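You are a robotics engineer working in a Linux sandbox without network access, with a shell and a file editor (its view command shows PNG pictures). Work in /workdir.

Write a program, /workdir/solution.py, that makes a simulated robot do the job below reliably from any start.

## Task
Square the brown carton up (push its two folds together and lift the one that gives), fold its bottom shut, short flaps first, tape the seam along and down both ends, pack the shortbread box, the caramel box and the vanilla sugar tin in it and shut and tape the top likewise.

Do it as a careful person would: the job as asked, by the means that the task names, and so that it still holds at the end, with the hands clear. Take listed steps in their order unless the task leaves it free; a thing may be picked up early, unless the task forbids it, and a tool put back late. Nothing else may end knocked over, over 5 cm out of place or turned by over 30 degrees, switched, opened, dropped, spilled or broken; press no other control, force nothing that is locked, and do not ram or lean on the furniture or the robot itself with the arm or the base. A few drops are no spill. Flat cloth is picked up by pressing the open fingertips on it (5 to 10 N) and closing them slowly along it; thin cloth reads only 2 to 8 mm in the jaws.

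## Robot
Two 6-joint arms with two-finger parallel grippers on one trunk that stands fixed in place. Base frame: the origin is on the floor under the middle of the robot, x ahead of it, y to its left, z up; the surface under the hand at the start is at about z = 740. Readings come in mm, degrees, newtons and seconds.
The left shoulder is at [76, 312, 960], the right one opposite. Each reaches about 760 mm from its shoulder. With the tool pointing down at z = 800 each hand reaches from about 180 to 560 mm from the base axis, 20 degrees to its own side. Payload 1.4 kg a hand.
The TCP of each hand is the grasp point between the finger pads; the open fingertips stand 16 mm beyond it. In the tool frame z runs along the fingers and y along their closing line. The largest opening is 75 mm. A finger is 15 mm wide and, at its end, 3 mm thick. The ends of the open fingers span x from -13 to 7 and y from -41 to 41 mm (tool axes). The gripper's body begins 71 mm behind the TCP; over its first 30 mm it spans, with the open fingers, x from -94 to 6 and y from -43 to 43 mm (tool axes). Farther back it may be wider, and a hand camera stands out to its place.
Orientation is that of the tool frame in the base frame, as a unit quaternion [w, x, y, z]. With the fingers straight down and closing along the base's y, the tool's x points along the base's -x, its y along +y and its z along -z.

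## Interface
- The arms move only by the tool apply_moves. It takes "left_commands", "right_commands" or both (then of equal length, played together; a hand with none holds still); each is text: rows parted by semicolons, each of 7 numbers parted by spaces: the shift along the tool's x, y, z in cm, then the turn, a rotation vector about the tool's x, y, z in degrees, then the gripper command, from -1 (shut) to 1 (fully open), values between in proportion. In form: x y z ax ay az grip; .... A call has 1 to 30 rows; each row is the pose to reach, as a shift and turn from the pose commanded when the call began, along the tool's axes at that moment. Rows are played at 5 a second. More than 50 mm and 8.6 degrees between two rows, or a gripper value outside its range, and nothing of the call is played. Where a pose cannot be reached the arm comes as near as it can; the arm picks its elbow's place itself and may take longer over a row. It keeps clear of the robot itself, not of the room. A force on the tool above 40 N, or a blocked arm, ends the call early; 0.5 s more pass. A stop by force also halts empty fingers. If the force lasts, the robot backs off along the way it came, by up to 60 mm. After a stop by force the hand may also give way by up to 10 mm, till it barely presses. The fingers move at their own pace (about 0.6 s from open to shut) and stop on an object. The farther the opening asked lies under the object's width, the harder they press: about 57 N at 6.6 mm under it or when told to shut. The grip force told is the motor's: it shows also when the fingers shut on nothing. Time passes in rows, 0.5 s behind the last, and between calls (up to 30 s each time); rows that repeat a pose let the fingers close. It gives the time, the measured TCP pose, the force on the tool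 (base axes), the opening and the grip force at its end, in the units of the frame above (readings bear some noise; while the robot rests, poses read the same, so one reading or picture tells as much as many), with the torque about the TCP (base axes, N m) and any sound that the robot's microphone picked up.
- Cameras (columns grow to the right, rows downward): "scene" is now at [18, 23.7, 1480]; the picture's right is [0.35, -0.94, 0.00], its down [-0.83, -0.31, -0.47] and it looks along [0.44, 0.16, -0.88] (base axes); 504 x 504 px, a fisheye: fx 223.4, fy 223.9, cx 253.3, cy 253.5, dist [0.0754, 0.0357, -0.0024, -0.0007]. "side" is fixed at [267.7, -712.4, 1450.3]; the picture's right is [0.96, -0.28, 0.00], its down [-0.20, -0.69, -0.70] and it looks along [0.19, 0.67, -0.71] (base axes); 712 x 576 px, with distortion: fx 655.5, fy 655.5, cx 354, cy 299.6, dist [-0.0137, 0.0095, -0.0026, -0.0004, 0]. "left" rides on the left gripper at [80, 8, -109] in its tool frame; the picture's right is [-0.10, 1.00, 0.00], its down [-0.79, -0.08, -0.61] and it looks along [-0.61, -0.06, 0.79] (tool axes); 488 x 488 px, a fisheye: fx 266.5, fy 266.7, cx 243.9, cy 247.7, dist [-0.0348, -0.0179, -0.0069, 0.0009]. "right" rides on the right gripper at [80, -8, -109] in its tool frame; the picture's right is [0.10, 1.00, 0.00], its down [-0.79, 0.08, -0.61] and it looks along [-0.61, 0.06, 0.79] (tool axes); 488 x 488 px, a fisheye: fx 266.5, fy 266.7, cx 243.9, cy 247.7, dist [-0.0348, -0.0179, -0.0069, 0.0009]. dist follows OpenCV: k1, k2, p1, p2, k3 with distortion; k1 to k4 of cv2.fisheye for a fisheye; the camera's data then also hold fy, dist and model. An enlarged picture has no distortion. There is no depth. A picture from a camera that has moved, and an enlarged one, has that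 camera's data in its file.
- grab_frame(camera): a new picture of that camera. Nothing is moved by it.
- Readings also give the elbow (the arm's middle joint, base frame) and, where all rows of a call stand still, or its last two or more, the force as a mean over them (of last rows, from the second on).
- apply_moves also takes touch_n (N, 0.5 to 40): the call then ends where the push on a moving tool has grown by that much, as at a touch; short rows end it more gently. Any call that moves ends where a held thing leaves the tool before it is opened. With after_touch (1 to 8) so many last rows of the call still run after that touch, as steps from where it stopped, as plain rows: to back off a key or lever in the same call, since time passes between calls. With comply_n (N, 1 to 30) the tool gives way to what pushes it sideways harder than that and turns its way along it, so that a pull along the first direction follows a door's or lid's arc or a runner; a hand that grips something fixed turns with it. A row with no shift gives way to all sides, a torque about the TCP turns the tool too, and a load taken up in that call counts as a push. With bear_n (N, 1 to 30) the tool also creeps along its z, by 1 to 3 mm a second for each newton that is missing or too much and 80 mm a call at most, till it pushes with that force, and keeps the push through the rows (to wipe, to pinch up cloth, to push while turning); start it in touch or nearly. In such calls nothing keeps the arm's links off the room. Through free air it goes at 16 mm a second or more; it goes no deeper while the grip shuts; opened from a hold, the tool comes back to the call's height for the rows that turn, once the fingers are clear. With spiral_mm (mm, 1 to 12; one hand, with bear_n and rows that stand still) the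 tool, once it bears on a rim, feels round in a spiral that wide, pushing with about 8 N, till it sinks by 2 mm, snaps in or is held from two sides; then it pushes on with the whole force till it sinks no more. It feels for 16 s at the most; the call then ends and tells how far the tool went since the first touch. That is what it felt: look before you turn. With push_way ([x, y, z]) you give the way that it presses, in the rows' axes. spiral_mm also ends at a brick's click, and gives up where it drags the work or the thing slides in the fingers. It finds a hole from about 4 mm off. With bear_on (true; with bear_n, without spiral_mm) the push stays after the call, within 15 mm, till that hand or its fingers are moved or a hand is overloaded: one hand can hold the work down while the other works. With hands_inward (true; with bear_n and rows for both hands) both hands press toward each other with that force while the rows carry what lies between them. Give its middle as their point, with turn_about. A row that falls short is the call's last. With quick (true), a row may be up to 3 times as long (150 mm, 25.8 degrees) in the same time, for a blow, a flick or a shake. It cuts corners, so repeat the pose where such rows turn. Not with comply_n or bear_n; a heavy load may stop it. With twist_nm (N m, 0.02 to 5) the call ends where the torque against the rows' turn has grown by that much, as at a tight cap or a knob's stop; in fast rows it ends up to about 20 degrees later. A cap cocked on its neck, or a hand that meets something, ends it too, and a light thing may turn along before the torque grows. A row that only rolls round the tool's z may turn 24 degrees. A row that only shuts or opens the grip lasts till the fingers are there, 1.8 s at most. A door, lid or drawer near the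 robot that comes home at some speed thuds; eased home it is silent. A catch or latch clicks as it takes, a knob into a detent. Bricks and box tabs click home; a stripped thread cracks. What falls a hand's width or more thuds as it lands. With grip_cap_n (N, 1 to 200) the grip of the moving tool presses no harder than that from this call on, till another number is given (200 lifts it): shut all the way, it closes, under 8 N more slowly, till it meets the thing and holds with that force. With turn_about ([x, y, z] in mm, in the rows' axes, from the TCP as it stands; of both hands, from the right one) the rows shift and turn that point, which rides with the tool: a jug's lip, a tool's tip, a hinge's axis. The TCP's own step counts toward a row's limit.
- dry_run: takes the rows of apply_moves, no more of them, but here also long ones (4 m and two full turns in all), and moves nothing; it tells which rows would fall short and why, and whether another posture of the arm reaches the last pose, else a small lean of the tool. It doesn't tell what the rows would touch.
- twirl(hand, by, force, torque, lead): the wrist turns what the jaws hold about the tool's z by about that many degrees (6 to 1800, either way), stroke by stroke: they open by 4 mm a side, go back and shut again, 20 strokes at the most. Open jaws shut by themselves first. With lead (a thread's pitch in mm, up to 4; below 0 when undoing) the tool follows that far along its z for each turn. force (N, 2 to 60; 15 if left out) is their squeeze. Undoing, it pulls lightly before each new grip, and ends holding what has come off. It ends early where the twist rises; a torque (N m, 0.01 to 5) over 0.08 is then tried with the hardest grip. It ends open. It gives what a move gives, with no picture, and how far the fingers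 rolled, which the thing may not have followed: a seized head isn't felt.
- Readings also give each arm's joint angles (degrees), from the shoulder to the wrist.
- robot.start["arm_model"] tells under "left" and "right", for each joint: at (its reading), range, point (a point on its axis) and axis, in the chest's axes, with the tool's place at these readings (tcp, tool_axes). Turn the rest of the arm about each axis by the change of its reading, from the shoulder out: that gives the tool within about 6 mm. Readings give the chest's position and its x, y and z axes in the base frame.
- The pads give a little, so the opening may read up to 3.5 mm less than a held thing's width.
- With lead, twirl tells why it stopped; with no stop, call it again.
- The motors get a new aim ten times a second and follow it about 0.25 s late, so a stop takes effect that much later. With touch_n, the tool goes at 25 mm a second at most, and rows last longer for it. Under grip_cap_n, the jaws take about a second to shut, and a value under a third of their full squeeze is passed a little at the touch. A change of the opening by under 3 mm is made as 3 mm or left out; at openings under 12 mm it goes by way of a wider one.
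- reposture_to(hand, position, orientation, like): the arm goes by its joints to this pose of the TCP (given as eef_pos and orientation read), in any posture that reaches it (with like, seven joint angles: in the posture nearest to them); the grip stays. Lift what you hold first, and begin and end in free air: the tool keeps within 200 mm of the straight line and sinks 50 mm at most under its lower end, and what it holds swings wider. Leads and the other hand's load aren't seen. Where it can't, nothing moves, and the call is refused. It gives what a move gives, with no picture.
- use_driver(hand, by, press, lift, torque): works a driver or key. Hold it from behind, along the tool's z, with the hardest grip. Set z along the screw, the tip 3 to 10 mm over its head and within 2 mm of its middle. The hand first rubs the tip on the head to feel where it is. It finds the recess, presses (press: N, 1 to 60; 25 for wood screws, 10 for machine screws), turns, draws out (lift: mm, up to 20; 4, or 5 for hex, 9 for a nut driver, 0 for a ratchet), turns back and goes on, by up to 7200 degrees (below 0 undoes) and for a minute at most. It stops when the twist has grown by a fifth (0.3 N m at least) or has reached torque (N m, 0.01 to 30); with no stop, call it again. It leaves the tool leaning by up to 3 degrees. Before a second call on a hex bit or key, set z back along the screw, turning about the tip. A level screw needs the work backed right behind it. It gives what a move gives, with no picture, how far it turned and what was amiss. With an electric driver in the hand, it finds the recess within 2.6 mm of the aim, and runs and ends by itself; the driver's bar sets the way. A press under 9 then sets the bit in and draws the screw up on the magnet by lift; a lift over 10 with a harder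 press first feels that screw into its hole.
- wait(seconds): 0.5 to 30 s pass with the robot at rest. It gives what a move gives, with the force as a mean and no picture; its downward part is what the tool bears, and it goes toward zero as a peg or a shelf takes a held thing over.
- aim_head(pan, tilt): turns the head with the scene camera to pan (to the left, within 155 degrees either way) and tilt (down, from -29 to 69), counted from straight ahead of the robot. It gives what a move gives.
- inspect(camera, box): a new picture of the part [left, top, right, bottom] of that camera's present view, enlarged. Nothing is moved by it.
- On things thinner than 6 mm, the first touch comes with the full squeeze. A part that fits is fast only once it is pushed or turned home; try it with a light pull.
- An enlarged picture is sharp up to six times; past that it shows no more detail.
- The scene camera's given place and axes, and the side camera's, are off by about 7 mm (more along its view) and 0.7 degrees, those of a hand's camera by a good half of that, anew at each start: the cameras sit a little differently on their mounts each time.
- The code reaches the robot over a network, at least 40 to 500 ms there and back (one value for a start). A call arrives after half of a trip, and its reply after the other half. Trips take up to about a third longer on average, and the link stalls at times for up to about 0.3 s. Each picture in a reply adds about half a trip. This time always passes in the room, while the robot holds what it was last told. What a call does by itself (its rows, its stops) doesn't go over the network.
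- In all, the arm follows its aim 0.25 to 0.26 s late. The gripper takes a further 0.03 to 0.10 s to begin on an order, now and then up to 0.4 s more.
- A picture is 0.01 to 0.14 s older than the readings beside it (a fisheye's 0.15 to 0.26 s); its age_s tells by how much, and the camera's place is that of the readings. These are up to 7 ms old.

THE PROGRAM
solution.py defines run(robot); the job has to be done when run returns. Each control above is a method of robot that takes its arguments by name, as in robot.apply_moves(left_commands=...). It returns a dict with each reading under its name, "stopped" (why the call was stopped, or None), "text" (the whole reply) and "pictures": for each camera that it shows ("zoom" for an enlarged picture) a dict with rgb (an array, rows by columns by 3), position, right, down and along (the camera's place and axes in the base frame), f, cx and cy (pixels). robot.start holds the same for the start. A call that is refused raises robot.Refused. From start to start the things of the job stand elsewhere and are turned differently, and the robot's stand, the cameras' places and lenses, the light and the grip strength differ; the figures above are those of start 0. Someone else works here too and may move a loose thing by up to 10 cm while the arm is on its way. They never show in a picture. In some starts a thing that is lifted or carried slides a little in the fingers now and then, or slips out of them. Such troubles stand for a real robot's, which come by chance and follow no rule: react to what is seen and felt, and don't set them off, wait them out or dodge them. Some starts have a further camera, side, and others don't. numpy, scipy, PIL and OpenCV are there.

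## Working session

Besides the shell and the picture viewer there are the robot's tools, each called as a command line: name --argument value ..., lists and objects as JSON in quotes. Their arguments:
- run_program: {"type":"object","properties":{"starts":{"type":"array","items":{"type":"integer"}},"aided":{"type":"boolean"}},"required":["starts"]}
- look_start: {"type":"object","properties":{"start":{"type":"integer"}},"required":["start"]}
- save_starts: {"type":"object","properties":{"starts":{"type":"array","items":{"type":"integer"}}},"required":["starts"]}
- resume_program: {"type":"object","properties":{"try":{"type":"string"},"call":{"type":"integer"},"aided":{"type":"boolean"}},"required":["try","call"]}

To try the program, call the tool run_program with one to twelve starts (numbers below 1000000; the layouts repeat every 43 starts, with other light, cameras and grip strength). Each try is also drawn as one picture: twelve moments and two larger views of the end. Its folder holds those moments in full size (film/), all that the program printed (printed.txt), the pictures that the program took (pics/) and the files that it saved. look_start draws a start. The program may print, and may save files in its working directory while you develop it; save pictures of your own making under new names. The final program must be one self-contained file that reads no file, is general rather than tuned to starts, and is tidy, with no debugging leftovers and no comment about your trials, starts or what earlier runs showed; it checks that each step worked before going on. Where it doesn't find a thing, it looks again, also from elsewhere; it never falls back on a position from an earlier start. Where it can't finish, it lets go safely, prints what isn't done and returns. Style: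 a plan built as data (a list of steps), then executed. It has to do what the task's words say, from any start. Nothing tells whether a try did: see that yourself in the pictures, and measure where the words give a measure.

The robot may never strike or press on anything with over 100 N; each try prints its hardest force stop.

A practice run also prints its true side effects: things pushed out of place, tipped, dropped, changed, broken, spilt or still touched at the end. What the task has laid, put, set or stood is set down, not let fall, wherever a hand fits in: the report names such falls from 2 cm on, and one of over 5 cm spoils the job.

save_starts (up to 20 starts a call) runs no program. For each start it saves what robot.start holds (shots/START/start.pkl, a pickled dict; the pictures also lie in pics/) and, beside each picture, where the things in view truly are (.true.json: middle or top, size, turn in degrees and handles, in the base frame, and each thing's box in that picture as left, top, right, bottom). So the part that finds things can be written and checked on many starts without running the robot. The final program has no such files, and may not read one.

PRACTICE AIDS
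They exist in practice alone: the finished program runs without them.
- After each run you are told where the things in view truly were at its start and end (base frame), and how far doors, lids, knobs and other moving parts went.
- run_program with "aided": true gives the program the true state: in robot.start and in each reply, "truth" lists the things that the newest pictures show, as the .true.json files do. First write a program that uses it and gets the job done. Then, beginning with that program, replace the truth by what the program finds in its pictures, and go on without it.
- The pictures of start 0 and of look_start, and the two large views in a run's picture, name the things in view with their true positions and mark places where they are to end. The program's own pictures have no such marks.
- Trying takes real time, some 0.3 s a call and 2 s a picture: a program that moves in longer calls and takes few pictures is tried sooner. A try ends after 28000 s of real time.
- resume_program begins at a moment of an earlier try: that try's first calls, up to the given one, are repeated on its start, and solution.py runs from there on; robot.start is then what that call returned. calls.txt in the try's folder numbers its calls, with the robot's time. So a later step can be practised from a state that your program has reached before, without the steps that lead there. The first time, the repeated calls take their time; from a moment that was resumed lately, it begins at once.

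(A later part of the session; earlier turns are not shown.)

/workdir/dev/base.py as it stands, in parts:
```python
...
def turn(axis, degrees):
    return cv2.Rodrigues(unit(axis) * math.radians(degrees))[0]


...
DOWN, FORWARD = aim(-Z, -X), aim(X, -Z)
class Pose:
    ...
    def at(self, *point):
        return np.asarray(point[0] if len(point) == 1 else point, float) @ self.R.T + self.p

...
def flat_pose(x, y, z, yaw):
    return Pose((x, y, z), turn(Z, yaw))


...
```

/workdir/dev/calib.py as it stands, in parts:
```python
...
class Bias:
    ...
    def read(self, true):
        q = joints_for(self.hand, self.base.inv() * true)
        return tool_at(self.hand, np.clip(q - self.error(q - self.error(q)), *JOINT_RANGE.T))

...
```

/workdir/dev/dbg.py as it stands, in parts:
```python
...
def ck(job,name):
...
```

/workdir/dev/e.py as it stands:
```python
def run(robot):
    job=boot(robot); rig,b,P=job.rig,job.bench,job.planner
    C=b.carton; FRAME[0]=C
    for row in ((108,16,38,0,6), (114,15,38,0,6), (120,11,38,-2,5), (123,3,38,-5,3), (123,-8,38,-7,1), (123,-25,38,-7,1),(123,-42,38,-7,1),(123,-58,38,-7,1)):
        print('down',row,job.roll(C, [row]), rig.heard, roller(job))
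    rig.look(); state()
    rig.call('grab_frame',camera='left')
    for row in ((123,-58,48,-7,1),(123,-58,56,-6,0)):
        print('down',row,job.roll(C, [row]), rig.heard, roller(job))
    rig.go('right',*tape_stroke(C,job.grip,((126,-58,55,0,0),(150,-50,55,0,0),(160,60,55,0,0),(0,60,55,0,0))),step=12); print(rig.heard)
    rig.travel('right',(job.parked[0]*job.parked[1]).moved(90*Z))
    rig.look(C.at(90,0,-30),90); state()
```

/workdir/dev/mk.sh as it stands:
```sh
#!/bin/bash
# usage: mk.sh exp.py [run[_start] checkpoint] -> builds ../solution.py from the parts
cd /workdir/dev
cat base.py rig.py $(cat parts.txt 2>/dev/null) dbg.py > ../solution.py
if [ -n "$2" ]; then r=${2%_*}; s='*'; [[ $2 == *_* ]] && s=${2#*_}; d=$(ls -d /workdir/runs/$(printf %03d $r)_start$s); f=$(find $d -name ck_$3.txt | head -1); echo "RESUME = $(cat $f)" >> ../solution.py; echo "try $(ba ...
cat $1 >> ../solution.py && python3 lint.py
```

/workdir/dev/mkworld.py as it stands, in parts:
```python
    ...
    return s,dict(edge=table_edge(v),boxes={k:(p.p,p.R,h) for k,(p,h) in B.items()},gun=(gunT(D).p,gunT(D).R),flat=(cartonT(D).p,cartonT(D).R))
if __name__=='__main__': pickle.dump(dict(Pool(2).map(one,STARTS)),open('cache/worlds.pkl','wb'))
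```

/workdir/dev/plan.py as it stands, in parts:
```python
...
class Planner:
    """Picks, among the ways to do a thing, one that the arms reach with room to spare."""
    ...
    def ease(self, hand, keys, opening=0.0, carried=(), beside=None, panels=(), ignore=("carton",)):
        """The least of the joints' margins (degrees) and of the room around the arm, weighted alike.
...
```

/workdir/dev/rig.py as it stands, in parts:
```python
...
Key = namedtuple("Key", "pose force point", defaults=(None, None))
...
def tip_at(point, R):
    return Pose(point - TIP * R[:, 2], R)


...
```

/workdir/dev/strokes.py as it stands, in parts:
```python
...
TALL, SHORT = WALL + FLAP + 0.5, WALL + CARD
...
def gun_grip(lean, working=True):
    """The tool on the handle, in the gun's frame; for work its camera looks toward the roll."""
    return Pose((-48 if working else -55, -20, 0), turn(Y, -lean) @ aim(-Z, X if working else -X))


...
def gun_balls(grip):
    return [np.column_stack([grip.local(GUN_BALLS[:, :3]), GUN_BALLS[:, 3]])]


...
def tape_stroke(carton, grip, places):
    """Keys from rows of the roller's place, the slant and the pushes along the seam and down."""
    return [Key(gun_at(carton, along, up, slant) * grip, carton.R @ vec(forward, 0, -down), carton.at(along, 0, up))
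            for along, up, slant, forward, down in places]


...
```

resume_program --try "086_start0" --call 218 --aided true

```text
start 0: the program ran to its end; ended at 679 s after 37 calls; force stops 0; side effects: parcel gun is still touched; parcel back bottom is still touched; picture: runs/088_start0/film.png
truly, at the start (base frame, mm): brown carton middle [430.0, -99.0, 742.0], turned -92.0 degrees; shortbread box middle [607.0, 149.0, 769.0], turned 58.0 degrees; brown carton inside top [385.0, -97.0, 818.0], turned -92.0 degrees; caramel box middle [517.0, 203.0, 766.0], turned 62.0 degrees; vanilla sugar tin middle [431.0, 266.0, 768.0], turned 66.0 degrees; brown carton front bottom flap middle [341.0, -95.0, 742.0], turned to 0.0 degrees (shut 90.0, open 0.0); brown carton left bottom flap middle [346.0, -60.0, 748.0], turned to 0.0 degrees (shut 90.0, open 0.0); brown carton back bottom flap middle [334.0, -245.0, 751.0], turned to 0.0 degrees (shut 90.0, open 0.0); brown carton left wall middle [431.0, -64.0, 748.0], turned to 2.0 degrees (shut 90.0, open 0.0); brown carton right bottom flap middle [337.0, -280.0, 744.0], turned to -0.0 degrees (shut 90.0, open 0.0); brown carton back wall middle [423.0, -249.0, 751.0], turned to 178.0 degrees (shut 90.0, open 0.0); brown carton right wall middle [421.0, -284.0, 744.0], turned to 2.0 degrees (shut 90.0, open 0.0); brown carton left top flap middle [516.0, -67.0, 748.0], turned to 0.0 degrees (shut 90.0, open 0.0); brown carton front top flap middle [518.0, -103.0, 742.0], turned to 0.0 degrees (shut 90.0, open 0.0); brown carton back top flap middle [512.0, -252.0, 751.0], turned to 0.0 degrees (shut 90.0, open 0.0); brown carton right top flap middle [506.0, -287.0, 744.0], turned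 to -0.0 degrees (shut 90.0, open 0.0)
truly, at the end (base frame, mm): brown carton middle [372.0, -224.0, 867.0], turned -55.0 degrees; shortbread box middle [607.0, 149.0, 769.0], turned 58.0 degrees; brown carton inside top [435.0, -180.0, 911.0], turned -55.0 degrees; caramel box middle [517.0, 203.0, 766.0], turned 62.0 degrees; vanilla sugar tin middle [431.0, 266.0, 768.0], turned 66.0 degrees; red tape gun middle [462.0, -600.0, 868.0], turned 25.0 degrees; brown carton left bottom flap middle [393.0, -120.0, 913.0], turned to 89.9 degrees (shut 90.0, open 0.0); brown carton left wall middle [371.0, -89.0, 866.0], turned to 89.8 degrees (shut 90.0, open 0.0); brown carton back bottom flap middle [467.0, -158.0, 917.0], turned to 90.0 degrees (shut 90.0, open 0.0); brown carton back wall middle [498.0, -136.0, 866.0], turned to 90.2 degrees (shut 90.0, open 0.0); brown carton front bottom flap middle [404.0, -202.0, 917.0], turned to 90.2 degrees (shut 90.0, open 0.0); tape board middle [497.0, -571.0, 744.0], turned -102.0 degrees; brown carton left top flap middle [371.0, -89.0, 781.0], turned to -0.0 degrees (shut 90.0, open 0.0); brown carton back top flap middle [497.0, -136.0, 778.0], turned to 0.8 degrees (shut 90.0, open 0.0); brown carton right bottom flap middle [478.0, -240.0, 913.0], turned to 89.9 degrees (shut 90.0, open 0.0); brown carton right wall middle [500.0, -271.0, 867.0], turned to 89.8 degrees (shut 90.0, open 0.0)
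truly, parts that move: brown carton front bottom flap turns from 90 (shut) to 0 (open) degrees: 0 at the start, 0 to 90.2 on the way, 90.2 at the end; brown carton left bottom flap turns from 90 (shut) to 0 (open) degrees: 0 at the start, 0 to 90 on the way, 89.9 at the end; brown carton back bottom flap turns from 90 (shut) to 0 (open) degrees: 0 at the start, 0 to 90.3 on the way, 90 at the end; brown carton left wall turns from 90 (shut) to 0 (open) degrees: 2 at the start, 2 to 89.8 on the way, 89.8 at the end; brown carton right bottom flap turns from 90 (shut) to 0 (open) degrees: -0 at the start, -0 to 90 on the way, 89.9 at the end; brown carton back wall turns from 90 (shut) to 0 (open) degrees: 178 at the start, 90.2 to 178 on the way, 90.2 at the end; brown carton right wall turns from 90 (shut) to 0 (open) degrees: 2 at the start, 2 to 89.8 on the way, 89.8 at the end; brown carton left top flap turns from 90 (shut) to 0 (open) degrees: 0 at the start, 0 to 0 on the way, -0 at the end
down (108, 16, 38, 0, 6) 0 [] roller(102 4 14) slant 37 F(-2 0 -0)
down (114, 15, 38, 0, 6) 0 [] roller(106 6 14) slant 37 F(-2 1 2)
down (120, 11, 38, -2, 5) 0 [] roller(104 7 14) slant 35 F(-0 -1 1)
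down (123, 3, 38, -5, 3) 0 [] roller(79 28 15) slant 30 F(1 0 -1)
down (123, -8, 38, -7, 1) 0 [] roller(60 40 16) slant 26 F(1 -1 -1)
down (123, -25, 38, -7, 1) 0 [] roller(55 39 13) slant 24 F(1 -0 2)
down (123, -42, 38, -7, 1) 0 [] roller(48 39 13) slant 21 F(1 1 4)
down (123, -58, 38, -7, 1) 0 [] roller(45 38 10) slant 19 F(-1 -1 7)
 <> c(-1 78 -50) y-55 t90 bb=90 fb=90 lb=90 rb=90 lw=90 
down (123, -58, 48, -7, 1) 0 [] roller(30 35 12) slant 28 F(2 -0 8)
down (123, -58, 56, -6, 0) 0 [] roller(29 19 11) slant 39 F(0 2 7)
   ! 251 heard: snap, rip, snap
['snap', 'rip', 'snap']
 <> c(-1 78 -50) y-55 t90 bb=90 fb=90 lb=90 rb=90 lw=90
```

```bash
cd /workdir/dev; python3 - <<'EOF'
s=open('e.py').read()
s=s.replace("((108,16,38,0,6), (114,15,38,0,6), (120,11,38,-2,5), (123,3,38,-5,3), (123,-8,38,-7,1), (123,-25,38,-7,1),(123,-42,38,-7,1),(123,-58,38,-7,1))","((110,16,38,1,5), (117,14,38,1,3), (123,6,38,0,2), (124,-8,38,0,0), (123,-8,38,-7,0), (123,-25,38,-7,1),(123,-42,38,-7,1),(123,-58,38,-7,1))")
s=s.replace("    for row in ((123,-58,48","    ck(job,'down')\n    for row in ((123,-58,48")
open('e.py','w').write(s)
EOF
./mk.sh e.py 86 pinned
```

```text
try 086_start0 call 218
built
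```

resume_program --try "086_start0" --call 218 --aided true

```text
start 0: the program ran to its end; ended at 685 s after 37 calls; force stops 0; side effects: parcel gun is still touched; parcel back bottom is still touched; picture: runs/089_start0/film.png
truly, at the start (base frame, mm): brown carton middle [430.0, -99.0, 742.0], turned -92.0 degrees; shortbread box middle [607.0, 149.0, 769.0], turned 58.0 degrees; brown carton inside top [385.0, -97.0, 818.0], turned -92.0 degrees; caramel box middle [517.0, 203.0, 766.0], turned 62.0 degrees; vanilla sugar tin middle [431.0, 266.0, 768.0], turned 66.0 degrees; brown carton front bottom flap middle [341.0, -95.0, 742.0], turned to 0.0 degrees (shut 90.0, open 0.0); brown carton left bottom flap middle [346.0, -60.0, 748.0], turned to 0.0 degrees (shut 90.0, open 0.0); brown carton back bottom flap middle [334.0, -245.0, 751.0], turned to 0.0 degrees (shut 90.0, open 0.0); brown carton left wall middle [431.0, -64.0, 748.0], turned to 2.0 degrees (shut 90.0, open 0.0); brown carton right bottom flap middle [337.0, -280.0, 744.0], turned to -0.0 degrees (shut 90.0, open 0.0); brown carton back wall middle [423.0, -249.0, 751.0], turned to 178.0 degrees (shut 90.0, open 0.0); brown carton right wall middle [421.0, -284.0, 744.0], turned to 2.0 degrees (shut 90.0, open 0.0); brown carton left top flap middle [516.0, -67.0, 748.0], turned to 0.0 degrees (shut 90.0, open 0.0); brown carton front top flap middle [518.0, -103.0, 742.0], turned to 0.0 degrees (shut 90.0, open 0.0); brown carton back top flap middle [512.0, -252.0, 751.0], turned to 0.0 degrees (shut 90.0, open 0.0); brown carton right top flap middle [506.0, -287.0, 744.0], turned to -0.0 degrees (shut 90.0, open 0.0)
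truly, at the end (base frame, mm): brown carton middle [464.0, -239.0, 867.0], turned -26.0 degrees; shortbread box middle [607.0, 149.0, 769.0], turned 58.0 degrees; brown carton inside top [497.0, -170.0, 911.0], turned -26.0 degrees; caramel box middle [517.0, 203.0, 766.0], turned 62.0 degrees; vanilla sugar tin middle [431.0, 266.0, 768.0], turned 66.0 degrees; red tape gun middle [467.0, -599.0, 866.0], turned 24.0 degrees; brown carton left bottom flap middle [431.0, -138.0, 913.0], turned to 89.7 degrees (shut 90.0, open 0.0); brown carton left wall middle [397.0, -121.0, 866.0], turned to 89.9 degrees (shut 90.0, open 0.0); brown carton back bottom flap middle [514.0, -135.0, 917.0], turned to 90.0 degrees (shut 90.0, open 0.0); brown carton back wall middle [531.0, -101.0, 866.0], turned to 90.1 degrees (shut 90.0, open 0.0); brown carton front bottom flap middle [481.0, -204.0, 917.0], turned to 90.0 degrees (shut 90.0, open 0.0); tape board middle [497.0, -571.0, 744.0], turned -102.0 degrees; brown carton left top flap middle [397.0, -121.0, 781.0], turned to -0.0 degrees (shut 90.0, open 0.0); brown carton back top flap middle [532.0, -99.0, 778.0], turned to -2.0 degrees (shut 90.0, open 0.0); brown carton right bottom flap middle [564.0, -202.0, 913.0], turned to 89.7 degrees (shut 90.0, open 0.0); brown carton right wall middle [598.0, -218.0, 867.0], turned to 89.9 degrees (shut 90.0, open 0.0)
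truly, parts that move: brown carton front bottom flap turns from 90 (shut) to 0 (open) degrees: 0 at the start, 0 to 90.2 on the way, 90 at the end; brown carton left bottom flap turns from 90 (shut) to 0 (open) degrees: 0 at the start, 0 to 90 on the way, 89.7 at the end; brown carton back bottom flap turns from 90 (shut) to 0 (open) degrees: 0 at the start, 0 to 90.3 on the way, 90 at the end; brown carton left wall turns from 90 (shut) to 0 (open) degrees: 2 at the start, 2 to 89.9 on the way, 89.9 at the end; brown carton right bottom flap turns from 90 (shut) to 0 (open) degrees: -0 at the start, -0 to 90 on the way, 89.7 at the end; brown carton back wall turns from 90 (shut) to 0 (open) degrees: 178 at the start, 90.1 to 178 on the way, 90.1 at the end; brown carton right wall turns from 90 (shut) to 0 (open) degrees: 2 at the start, 2 to 89.9 on the way, 89.9 at the end; brown carton left top flap turns from 90 (shut) to 0 (open) degrees: 0 at the start, 0 to 0 on the way, -0 at the end
down (110, 16, 38, 1, 5) 0 [] roller(123 4 -2) slant 41 F(-2 1 -4)
down (117, 14, 38, 1, 3) 0 [] roller(128 2 -4) slant 41 F(-1 0 -4)
down (123, 6, 38, 0, 2) 0 [] roller(123 4 -5) slant 39 F(-1 -0 -4)
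down (124, -8, 38, 0, 0) 0 [] roller(125 -2 -5) slant 38 F(-0 -0 -3)
down (123, -8, 38, -7, 0) 1 ['rip'] roller(111 7 -5) slant 36 F(5 -0 -4)
down (123, -25, 38, -7, 1) 1 ['rip'] roller(109 10 -24) slant 35 F(5 1 -3)
down (123, -42, 38, -7, 1) 1 ['rip'] roller(109 11 -43) slant 35 F(6 0 -2)
down (123, -58, 38, -7, 1) 0 [] roller(109 11 -60) slant 35 F(6 0 -3)
 <> c(-19 67 -50) y-49 t90 bb=90 fb=90 lb=90 rb=90 lw=90 
ck down 244
   ! 247 heard: snap
down (123, -58, 48, -7, 1) 0 ['snap'] roller(72 33 -55) slant 39 F(3 -1 -4)
down (123, -58, 56, -6, 0) 0 [] roller(77 27 -57) slant 48 F(2 4 -4)
[]
 <> c(-67 12 -50) y-26 t90 bb=90 fb=90 lb=90 rb=90 lw=90
```

```bash
cd /workdir/dev; cat > t2.py <<'EOF'
from lib import *
from multiprocessing import Pool
class B: boxes={}; edge=200
P=Planner(B)
DOWN_=((112,17,38,0,1),(126,0,38,0,0),(123,-55,38,-7,0),(123,-55,54,-6,0))
def pin(carton,a,b,roll,lean,heading):
    R = carton.R @ turn(Z, heading) @ turn(Y, lean) @ turn(Z, roll) @ DOWN
    return [Key(tip_at(carton.at(a,b, up), R), -push * Z) for up, push in ((45, 0), (6, 20))]
def one(c):
    C=flat_pose(c[1],c[2],740+c[0],c[3]); s='%s: '%(c,)
    for a,b in ((92,-62),(70,-50),(55,-40),(30,-45),(30,-25),(0,-30),(-30,-20)):
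        best=(-99,)
        for how in product((180,225,270,315),(20,35,48,60,72),(-10,-25,-40,-55)):
            st=pin(C,a,b,*how); e=P.ease('left',st)
            if e<=max(0,best[0]): continue
            for lean in (5,15):
                g=gun_grip(lean); best=max(best,(min(e,P.ease('right',tape_stroke(C,g,DOWN_),22,gun_balls(g),st[-1])),how))
        s+=' %3.0f'%best[0]+(str(best[1]).replace(' ','') if best[0]>5 else '')
    return s
if __name__=='__main__':
    for s in Pool(2).map(one,[(H,*p) for H in (TALL,SHORT) for p in ((452,-180,126),(452,-150,130),(460,-200,132),(410,-230,118),(420,-230,124),(400,-240,112))]): print(s)
EOF
time python3 t2.py
```

```text
(176.5, 452, -180, 126):   14(315,72,-40)   6(270,72,-40)  -0  -3  -8 -10 -19
(176.5, 452, -150, 130):   15(180,72,-55)  12(270,72,-40)   6(315,72,-40)   2  -3  -6 -15
(176.5, 460, -200, 132):   15(180,60,-55)  15(180,72,-55)  15(225,72,-55)  15(315,72,-55)  15(315,72,-55)   5   2
(176.5, 410, -230, 118):    8(315,72,-40)  -1  -8 -10 -17 -17 -23
(176.5, 420, -230, 124):   15(180,72,-55)  15(315,72,-55)  14(315,72,-55)   7(315,72,-40)   6(315,72,-55)  -1  -5
(176.5, 400, -240, 112):   -7 -16 -22 -22 -31 -33 -47
(104.0, 452, -180, 126):   13(315,72,-40)  13(270,72,-40)   6(315,72,-40)   3  -4 -10 -19
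(104.0, 452, -150, 130):   11(315,72,-40)  11(315,72,-40)  11(225,72,-40)  11(225,72,-40)   7(225,60,-40)  -2 -10
(104.0, 460, -200, 132):   13(315,72,-55)  13(315,72,-55)  13(315,72,-55)  13(315,72,-55)  13(315,72,-55)  10(225,72,-40)   2
(104.0, 410, -230, 118):    4   4  -0  -7 -11 -17 -25
(104.0, 420, -230, 124):    4   4   4   4   4  -1  -5
(104.0, 400, -240, 112):    0  -9 -16 -21 -27 -28 -41
real	0m22.439s
user	0m38.594s
sys	0m0.098s
```

```bash
cd /workdir/dev; ls; wc -l *.py; cat mk.sh; cat base.py
```

```text
base.py
bench.py
cache
calib.py
dbg.py
dbg0.py
e.py
job.py
lay.py
lib.py
lint.py
mk.sh
mkworld.py
off.py
old
parts.txt
plan.py
pr.sh
rig.py
see.py
sheet.py
strokes.py
t.py
t2.py
tcal.py
things.py
   313 base.py
   146 bench.py
   179 calib.py
   121 dbg.py
     1 dbg0.py
    13 e.py
   273 job.py
    25 lay.py
    42 lib.py
    13 lint.py
    11 mkworld.py
    28 off.py
   237 plan.py
   221 rig.py
   130 see.py
    22 sheet.py
   267 strokes.py
    11 t.py
    21 t2.py
    17 tcal.py
    66 things.py
  2157 total
#!/bin/bash
# usage: mk.sh exp.py [run[_start] checkpoint] -> builds ../solution.py from the parts
cd /workdir/dev
cat base.py rig.py $(cat parts.txt 2>/dev/null) dbg.py > ../solution.py
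if [ -n "$2" ]; then r=${2%_*}; s='*'; [[ $2 == *_* ]] && s=${2#*_}; d=$(ls -d /workdir/runs/$(printf %03d $r)_start$s); f=$(find $d -name ck_$3.txt | head -1); echo "RESUME = $(cat $f)" >> ../solution.py; echo "try $(basename $d) call $(grep -o "^{'calls':[0-9]*" $f | cut -d: -f2)"; fi
cat $1 >> ../solution.py && python3 lint.py
import math
import re
from collections import namedtuple
from itertools import product

import cv2
import numpy as np
from scipy import ndimage, optimize
from scipy.spatial.transform import Rotation

X, Y, Z = np.eye(3)
HANDS = ("left", "right")
SIGN = {"left": 1.0, "right": -1.0}


# ---------------------------------------------------------------- geometry

def vec(*v):
    return np.array(v, float)


def unit(v):
    v = np.asarray(v, float)
    return v / np.linalg.norm(v)


def cross(a, b):
    return vec(a[1] * b[2] - a[2] * b[1], a[2] * b[0] - a[0] * b[2], a[0] * b[1] - a[1] * b[0])


def sin(degrees):
    return math.sin(math.radians(degrees))


def cos(degrees):
    return math.cos(math.radians(degrees))


def turn(axis, degrees):
    return cv2.Rodrigues(unit(axis) * math.radians(degrees))[0]


def rotvec(matrix):
    return np.degrees(Rotation.from_matrix(matrix).as_rotvec())


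def from_rotvec(v):
    return Rotation.from_rotvec(np.radians(v)).as_matrix()


def wrap(degrees, period=360.0):
    return (degrees + period / 2) % period - period / 2


def aim(z, x):
    """Tool axes with the fingers along z and the camera's side towards x."""
    z = unit(z)
    x = unit(np.asarray(x, float) - z * np.dot(x, z))
    return np.array([x, cross(z, x), z]).T


DOWN, FORWARD = aim(-Z, -X), aim(X, -Z)


class Pose:
    """A rigid frame: origin p (mm) and axes R (columns)."""

    def __init__(self, p=(0, 0, 0), R=np.eye(3)):
        self.p, self.R = np.array(p, float), np.array(R, float)

    def __mul__(self, other):
        return Pose(self.p + self.R @ other.p, self.R @ other.R)

    def inv(self):
        return Pose(-self.R.T @ self.p, self.R.T)

    def at(self, *point):
        return np.asarray(point[0] if len(point) == 1 else point, float) @ self.R.T + self.p

    def local(self, point):
        return (np.asarray(point, float) - self.p) @ self.R

    def moved(self, shift):
        return Pose(self.p + shift, self.R)

    def along(self, *shift):
        return Pose(self.at(*shift), self.R)

    def turned(self, axis, degrees, about=None):
        about = self.p if about is None else np.asarray(about, float)
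        R = turn(axis, degrees)
        return Pose(about + R @ (self.p - about), R @ self.R)

    def blend(self, other, t):
        return Pose(self.p + t * (other.p - self.p), from_rotvec(t * rotvec(other.R @ self.R.T)) @ self.R)

    def gap(self, other):
        return np.linalg.norm(other.p - self.p), np.linalg.norm(rotvec(other.R @ self.R.T))

    @property
    def yaw(self):
        return math.degrees(math.atan2(self.R[1, 0], self.R[0, 0]))

    def __repr__(self):
        return "[%.1f %.1f %.1f | x %.2f %.2f %.2f | z %.2f %.2f %.2f]" % (*self.p, *self.R[:, 0], *self.R[:, 2])


def flat_pose(x, y, z, yaw):
    return Pose((x, y, z), turn(Z, yaw))


# ---------------------------------------------------------------- arm model

UPPER_ARM, FOREARM, WRIST, HAND, TCP_OFFSET = 264.0, (245.0, 60.0), 74.0, 166.3, 44.0
TIP = 16.0
STIFFNESS, LEAD = vec(80, 80, 80, 10, 10, 10), 100.0
JOINT_RANGE = np.array([[-148, 173], [-88, 118], [2, 175], [-88, 88], [2, 178], [-118, 118]], float)


def arm_base(hand):
    return vec(60.0, 300.0 * SIGN[hand], 960.0)


def joints_for(hand, pose):
    """The six joint angles that give a tool pose; the arm is stretched out toward one that is too far."""
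    x, z = pose.R[:, 0], pose.R[:, 2]
    wrist = pose.p - TCP_OFFSET * x - HAND * z - arm_base(hand)
    heading = math.atan2(wrist[1], wrist[0])
    out = vec(math.cos(heading), math.sin(heading), 0)
    side = cross(Z, out)
    pitch = math.atan2(-z[2], z @ out)
    r = wrist @ out - WRIST * math.cos(pitch) - 20.0
    h = wrist[2] + WRIST * math.sin(pitch)
    lower = math.hypot(*FOREARM)
    cosine = np.clip((r * r + h * h - UPPER_ARM ** 2 - lower ** 2) / (2 * UPPER_ARM * lower), -1, 1)
    bend = math.acos(cosine)
    q2 = math.atan2(r, h) - math.atan2(lower * math.sin(bend), UPPER_ARM + lower * cosine)
    q3 = bend + math.atan2(FOREARM[1], FOREARM[0])
    q4 = pitch - (q2 + q3 - math.pi / 2)
    q5 = math.asin(np.clip(z @ side, -1, 1))
    level_x = -out * math.sin(pitch) - Z * math.cos(pitch)
    q6 = math.atan2(cross(level_x, x) @ z, level_x @ x)
    s = SIGN[hand]
    q = np.degrees([-s * heading, q2, q3, q4, math.pi / 2 + s * q5, -s * q6])
    q[3] = wrap(q[3])
    return q


def arm_chain(hand, q):
    """A point on each joint's axis, these axes, and the tool's pose."""
    s = SIGN[hand]
    R = turn(Z, -s * q[0])
    pitch_axis = R[:, 1]
    shoulder = arm_base(hand) + R @ vec(20, 0, 0)
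    R = R @ turn(Y, q[1])
    elbow = shoulder + R @ vec(0, 0, UPPER_ARM)
    R = R @ turn(Y, q[2] - 90)
    wrist = elbow + R @ vec(FOREARM[0], 0, FOREARM[1])
    R = R @ turn(Y, q[3])
    swivel, swivel_axis = wrist + R @ vec(WRIST, 0, 0), s * R[:, 2]
    R = R @ turn(Z, s * (q[4] - 90)) @ turn(X, -s * q[5])
    return (np.array([arm_base(hand), shoulder, elbow, wrist, swivel, swivel]),
            np.array([-s * Z, pitch_axis, pitch_axis, pitch_axis, swivel_axis, -s * R[:, 0]]),
            Pose(swivel + R @ vec(HAND, 0, -TCP_OFFSET), R @ FORWARD))


def tool_at(hand, q):
    return arm_chain(hand, q)[2]


def torques(hand, q, force, point):
    """The joint torques (N m) with which a point of the tool exerts a force."""
    points, axes, _ = arm_chain(hand, q)
    return np.cross(axes, point - points) @ force / 1000


def pressing(hand, pose, force, point):
    """The command under which the soft arm rests at a pose while a point of it exerts a force.

    The command leads the tool by a limited way only, or the arm would count as blocked.
    """
    q = joints_for(hand, pose)
    give = np.degrees(torques(hand, q, force, point) / STIFFNESS)
    return tool_at(hand, q + give * LEAD / max(LEAD, pose.gap(tool_at(hand, q + give))[0]))


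def margin(hand, pose):
    """Degrees left to the nearest joint limit; below zero the pose is out of reach."""
    q = joints_for(hand, pose)
    return min(np.min(q - JOINT_RANGE[:, 0]), np.min(JOINT_RANGE[:, 1] - q), q[2] - 22.0)


# ---------------------------------------------------------------- room taken by the arms

TABLE = 740.0
STAND = Pose((0, 0, 790)), vec(172, 407, 107)


def hand_balls(opening):
    """Balls (x, y, z, radius) in the tool frame that cover the gripper and its camera, from the tips on."""
    finger = np.array([(0, 2, 11, 6), (-2, 4, 0, 8), (-8, 7, -14, 13), (-20, 10, -32, 18), (-5, 12, -50, 14),
                       (-40, 12, -48, 18), (-75, 12, -62, 20)]) + vec(0, opening / 2, 0, 0)
    half = np.vstack([finger, [(x, 25, -88, 20) for x in (-12, -44, -76)]])
    return np.vstack([np.hstack([half, half * vec(1, -1, 1, 1)]).reshape(-1, 4),
                      [(-44, 0, -120, 38), (-44, 0, -166, 40), (15, 0, -125, 16), (45, 0, -128, 16), (80, 0, -120, 27)]])


def arm_balls(hand, q, balls):
    """Centres and radii of the balls that cover the whole arm, for many postures at once."""
    q = np.radians(np.atleast_2d(q))
    s = SIGN[hand]

    def about(axis, angles):
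        return Rotation.from_rotvec(angles[:, None] * axis).as_matrix()

    R = about(Z, -s * q[:, 0])
    shoulder = arm_base(hand) + R @ vec(20, 0, 0)
    R = R @ about(Y, q[:, 1])
    elbow = shoulder + R @ vec(0, 0, UPPER_ARM)
    R = R @ about(Y, q[:, 2] - math.pi / 2)
    knuckle, wrist = (elbow + R @ vec(along, 0, FOREARM[1]) for along in (40, FOREARM[0]))
    R = R @ about(Y, q[:, 3])
    swivel, motor = (wrist + R @ vec(WRIST, 0, up) for up in (0, 62))
    R = R @ about(Z, s * (q[:, 4] - math.pi / 2)) @ about(X, -s * q[:, 5])
    on_tool = vec(HAND, 0, -TCP_OFFSET) + balls[:, :3] @ FORWARD.T
    spans = (shoulder, elbow, 4), (knuckle, wrist, 6), (swivel, motor, 2)
    links = [np.linspace(a, b, n, axis=1) for a, b, n in spans]
    centres = np.concatenate([swivel[:, None] + np.einsum("nij,kj->nki", R, on_tool), *links], axis=1)
    return centres, np.r_[balls[:, 3], np.full(12, 44.0)]


def box_distance(points, frame, half):
    q = np.abs(frame.local(points)) - half
    return np.linalg.norm(np.maximum(q, 0), axis=-1) + np.minimum(q.max(-1), 0)


def panel_distance(points, corner, u, v):
    a, b = (np.clip((points - corner) @ side / (side @ side), 0, 1)[..., None] for side in (u, v))
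    return np.linalg.norm(points - corner - a * u - b * v, axis=-1)


def clearance(arm, boxes=(), other_arm=None):
    """The least distance from an arm to the table, the robot's stand, the boxes and the other arm."""
    centres, radii = arm
    near = np.minimum(centres[..., 2] - TABLE, np.linalg.norm(centres[..., :2], axis=-1) - 45.0)
    for frame, half in (STAND, *boxes):
        near = np.minimum(near, box_distance(centres, frame, half))
    if other_arm is not None:
        for centre, radius in zip(other_arm[0][0], other_arm[1]):
            near = np.minimum(near, np.linalg.norm(centres - centre, axis=-1) - radius)
    return (near - radii).min(-1)


# ---------------------------------------------------------------- cameras

class View:
    """A picture with its camera: projects points and casts rays."""

    def __init__(self, data):
        self.rgb = data["rgb"]
        self.pose = Pose(data["position"], np.column_stack([data["right"], data["down"], data["along"]]))
        self.f = vec(data["f"], data.get("fy", data["f"]))
        self.c = vec(data["cx"], data["cy"])
        self.k = np.array(data["dist"], float) if data.get("model") == "fisheye" else None
        self.clear = np.ones(self.rgb.shape[:2], np.uint8)

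    def hide(self, centres, radii):
        """Notes the parts of the picture that balls cover."""
        depths = self.pose.local(centres)[:, 2]
        for (u, v), radius, depth in zip(self.project(centres), radii, depths):
            if depth > radius + 20:
                cv2.circle(self.clear, (int(u), int(v)), int(self.f[0] * (radius + 2) / depth), 0, -1)

    def bent(self, angle):
        a2 = angle * angle
        return angle * (1 + a2 * (self.k[0] + a2 * (self.k[1] + a2 * (self.k[2] + a2 * self.k[3]))))

    def project(self, points):
        q = self.pose.local(points)
        if self.k is None:
            return q[..., :2] / np.maximum(q[..., 2:], 1e-6) * self.f + self.c
        r = np.maximum(np.linalg.norm(q[..., :2], axis=-1, keepdims=True), 1e-9)
        return q[..., :2] / r * self.bent(np.minimum(np.arctan2(r, q[..., 2:]), 1.5)) * self.f + self.c

    def rays(self, pixels):
        d = (np.asarray(pixels, float) - self.c) / self.f
        if self.k is None:
            q = np.concatenate([d, np.ones(d.shape[:-1] + (1,))], -1)
            q /= np.linalg.norm(q, axis=-1, keepdims=True)
        else:
            r = np.maximum(np.linalg.norm(d, axis=-1, keepdims=True), 1e-9)
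            table = np.linspace(0, 1.5, 300)
            angle = np.interp(r, self.bent(table), table)
            q = np.concatenate([d / r * np.sin(angle), np.cos(angle)], -1)
        return q @ self.pose.R.T

    def on_level(self, pixels, z):
        d = self.rays(pixels)
        return self.pose.p + d * ((z - self.pose.p[2]) / d[..., 2:])

    def shows(self, points):
        uv = self.project(points)
        return np.all((uv > 2) & (uv < vec(*self.rgb.shape[1::-1]) - 3), axis=-1)

    def sample(self, points, image=None):
        uv = self.project(points).astype(np.float32)
        image = self.rgb if image is None else image
        return cv2.remap(image, uv[..., 0], uv[..., 1], cv2.INTER_LINEAR, borderMode=cv2.BORDER_REPLICATE)


def level_grid(xs, ys, z, pitch):
    x, y = np.meshgrid(np.arange(*xs, pitch), np.arange(*ys, pitch), indexing="ij")
    return np.stack([x, y, np.full(x.shape, z)], -1)
```

```bash
cd /workdir/dev; cat rig.py
```

```text
# ---------------------------------------------------------------- motion

class Trouble(Exception):
    """A step did not work out."""


Key = namedtuple("Key", "pose force point", defaults=(None, None))
Key.__doc__ = "A tool pose at which a point of the tool (the fingertip, if none is given) exerts a force."


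def other(hand):
    return "left" if hand == "right" else "right"


def tip_at(point, R):
    return Pose(point - TIP * R[:, 2], R)


def aim_of(hand, key):
    """The pose to command for a pose or a key."""
    if isinstance(key, Pose) or key.force is None:
        return key if isinstance(key, Pose) else key.pose
    return pressing(hand, key.pose, key.force, key.pose.at(0, 0, TIP) if key.point is None else key.point)


class Rig:
    """The robot, moved by true poses in the base frame."""

    def __init__(self, robot):
        self.robot = robot
        self.now = dict(robot.start)
        self.bias, self.head_fix, self.head = {h: Bias(h) for h in HANDS}, Pose(), None
        self.told = {h: self.read(h) for h in HANDS}
        self.sent = {h: self.pose(h) for h in HANDS}
        self.jaw = {h: min(1.0, self.opening(h) / 37.5 - 1) for h in HANDS}
        self.carried = {h: np.zeros((0, 4)) for h in HANDS}
        self.load = {h: None for h in HANDS}
        self.adrift = {h: False for h in HANDS}
        self.boxes = {}
        self.heard = []
        self.dice = np.random.default_rng(0)

    def call(self, name, **arguments):
        reply = getattr(self.robot, name)(**arguments)
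        self.now.update(reply)
        self.heard += [word.strip() for row in reply["text"].splitlines() if row.startswith("heard:")
                       for word in row[6:].split(",")]
        return reply

    def read(self, hand):
        w, x, y, z = self.now[hand + "_orientation"]
        return Pose(self.now[hand + "_eef_pos"], Rotation.from_quat([x, y, z, w]).as_matrix())

    def pose(self, hand):
        return self.bias[hand].true(self.read(hand))

    def tip(self, hand):
        return self.pose(hand).at(0, 0, TIP)

    def force(self, hand):
        return np.array(self.now[hand + "_contact_force"], float)

    def opening(self, hand):
        return self.now[hand + "_opening"]

    def adopt(self, biases, head_fix):
        self.bias, self.head_fix = biases, head_fix
        self.sent = {h: biases[h].true(self.told[h]) for h in HANDS}

    def correct(self, hand, shift):
        """Takes the hand to lie by a shift off where it was thought to be."""
        self.bias[hand].base = self.bias[hand].base.moved(shift)
        self.sent[hand] = self.sent[hand].moved(shift)

    def look(self, point=None, radius=None):
        """The head's whole picture, or an enlarged one of the room around a point."""
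        if point is None:
            view = self.head = View(self.call("grab_frame", camera="scene")["pictures"]["scene"])
        else:
            half = radius * self.head.f[0] / np.linalg.norm(point - self.head.pose.p)
            middle = np.clip(self.head.project(point), half, vec(*self.head.clear.shape[::-1]) - half)
            box = [int(v) for v in (*(middle - half), *(middle + half))]
            view = View(self.call("inspect", camera="scene", box=box)["pictures"]["zoom"])
        view.pose = self.head_fix * view.pose
        for hand in HANDS:
            centres, radii = self.arm(hand)
            view.hide(centres[0], radii)
        return view

    def snapshot(self, hand):
        """A hand camera's picture, with the camera's place as told."""
        self.call("wait", seconds=0.5)
        return View(self.call("grab_frame", camera=hand)["pictures"][hand])

    def glance(self, hand):
        """A hand camera's picture, with the camera's true place and the gripper left out."""
        view = self.snapshot(hand)
        view.pose = self.bias[hand].camera(self.read(hand), view.pose)
        balls = hand_balls(self.opening(hand))[:20]
        view.hide(self.pose(hand).at(balls[:, :3]), balls[:, 3])
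        return view

    def command(self, hand, pose):
        """What the motors are told, so that the tool and its load come to a pose."""
        if self.load[hand] is not None:
            weight, point = self.load[hand]
            pose = pressing(hand, pose, weight * Z, pose.at(point))
        return self.bias[hand].read(pose)

    def play(self, rows, **options):
        """Plays equally long lists of poses, one for each hand. Tells why it stopped early."""
        for first in range(0, len(next(iter(rows.values()))), 30):
            told = {h: [self.command(h, pose) for pose in poses[first:first + 30]] for h, poses in rows.items()}
            commands = {h + "_commands": "; ".join(
                "%.3f %.3f %.3f %.3f %.3f %.3f %.3f" % (*(step.p / 10), *rotvec(step.R), self.jaw[h])
                for step in (self.told[h].inv() * pose for pose in poses)) for h, poses in told.items()}
            reply = self.call("apply_moves", **commands, **options)
            stopped = reply["stopped"]
            short = [float(mm) for mm in re.findall(r"short by ([\d.]+) mm", reply["text"])]
            if max(short, default=0) > 15:
                stopped = stopped or "out of reach"
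            for hand, poses in rows.items():
                self.adrift[hand] |= bool(stopped or short)
                self.told[hand] = self.read(hand) if stopped else told[hand][-1]
                self.sent[hand] = self.pose(hand) if stopped else poses[first:first + 30][-1]
            if stopped:
                return stopped
        return None

    def move(self, ways, step=20.0, swing=5.0, hold=0, **options):
        """Straight lines through poses or keys; the hands reach their n-th ones together."""
        rows, at = {h: [] for h in ways}, {h: self.sent[h] for h in ways}
        for i in range(max(map(len, ways.values()))):
            goal = {h: aim_of(h, way[min(i, len(way) - 1)]) for h, way in ways.items()}
            n = max(1, math.ceil(np.max([np.divide(at[h].gap(goal[h]), (step, swing)) for h in ways]) - 1e-6))
            for h in ways:
                rows[h] += [at[h].blend(goal[h], (k + 1) / n) for k in range(n)]
            at = goal
        stopped = self.play({h: r + r[-1:] * hold for h, r in rows.items()}, **options)
        if stopped and "touch_n" not in options:
            raise Trouble("a move was stopped: %s" % stopped)
        return stopped

    def go(self, hand, *way, **options):
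        return self.move({hand: way}, **options)

    def set_jaws(self, width, *hands):
        """The opening that the hands take up during their next move."""
        for hand in hands:
            self.jaw[hand] = float(np.clip(width / 37.5 - 1, -1, 1))

    def grip(self, hand, width, rows=4, **options):
        self.set_jaws(width, hand)
        self.play({hand: [self.sent[hand]] * rows}, **options)
        return self.opening(hand)

    def arm(self, hand, q=None):
        opening = max(self.opening(hand), 37.5 * (self.jaw[hand] + 1))
        balls = np.vstack([hand_balls(opening), self.carried[hand]])
        return arm_balls(hand, joints_for(hand, self.pose(hand)) if q is None else q, balls)

    def route(self, hand, start, goal, wanted=30.0):
        """Postures from start to goal that keep clear of what is known to stand around."""
        neighbour = self.arm(other(hand))

        def room(q):
            return clearance(self.arm(hand, q), self.boxes.values(), neighbour)

        def ways(bends):
            return np.clip(start + (goal - start) * t + humps @ bends, *(JOINT_RANGE + (5, -5)).T)

        t = np.linspace(0, 1, 25)[:, None]
        ends = np.minimum(room(np.array([start, goal])) - 3.0, wanted)
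        weights = vec(3, 3, 2.5, 2, 1.5, 1)
        humps = np.hstack([np.sin(math.pi * t), np.sin(2 * math.pi * t) / 2, np.sin(3 * math.pi * t) / 3])
        need = np.minimum(wanted, np.minimum(ends[0] + 200 * t[:, 0], ends[1] + 200 * (1 - t[:, 0])))
        best, spread = np.zeros((3, 6)), 0.0
        for attempt in range(20):
            bends = best + spread * self.dice.normal(size=(60 if spread else 1, 3, 6))
            bends[0] = best
            q = ways(bends)
            lack = np.maximum(need - room(q.reshape(-1, 6)).reshape(len(q), -1), 0)
            cost = 10 * lack.sum(1) + np.linalg.norm(np.diff(q, axis=1) * weights, axis=-1).sum(1)
            k = np.argmin(cost)
            best, spread = bends[k], 18.0 * 0.9 ** attempt
            if lack[k].max() < 1.0 and attempt % 5 == 0:
                break
        if lack[k].max() > 15.0:
            raise Trouble("no free way for the %s arm" % hand)
        return q[k]

    def travel(self, hand, goal):
        """Takes a hand through free air to a pose."""
        if margin(hand, goal) < 0:
            raise Trouble("out of the %s arm's reach" % hand)
        if np.all(np.array(self.sent[hand].gap(goal)) < 1.0):
            return
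        way = self.route(hand, joints_for(hand, self.sent[hand]), joints_for(hand, goal))
        fine = np.column_stack([np.interp(np.linspace(0, 24, 241), np.arange(25), column) for column in way.T])
        poses = [tool_at(hand, q) for q in fine] + [goal]
        rows, last = [], self.sent[hand]
        for pose, following in zip(poses, poses[1:]):
            if np.any(np.array(last.gap(following)) > (36.0, 7.0)):
                rows.append(pose)
                last = pose
        if self.play({hand: rows + [goal]}):
            raise Trouble("the %s arm was stopped on its way" % hand)
        if self.adrift[hand]:
            self.anchor(hand)

    def anchor(self, hand):
        """Gives the motors their aim outright: after a move that fell short it is known only roughly."""
        x, y, z, w = Rotation.from_matrix(self.told[hand].R).as_quat()
        try:
            self.call("reposture_to", hand=hand, position=self.told[hand].p.tolist(), orientation=[w, x, y, z],
                      like=list(self.now[hand + "_joint angles"]))
            self.adrift[hand] = False
        except self.robot.Refused:
            pass
```

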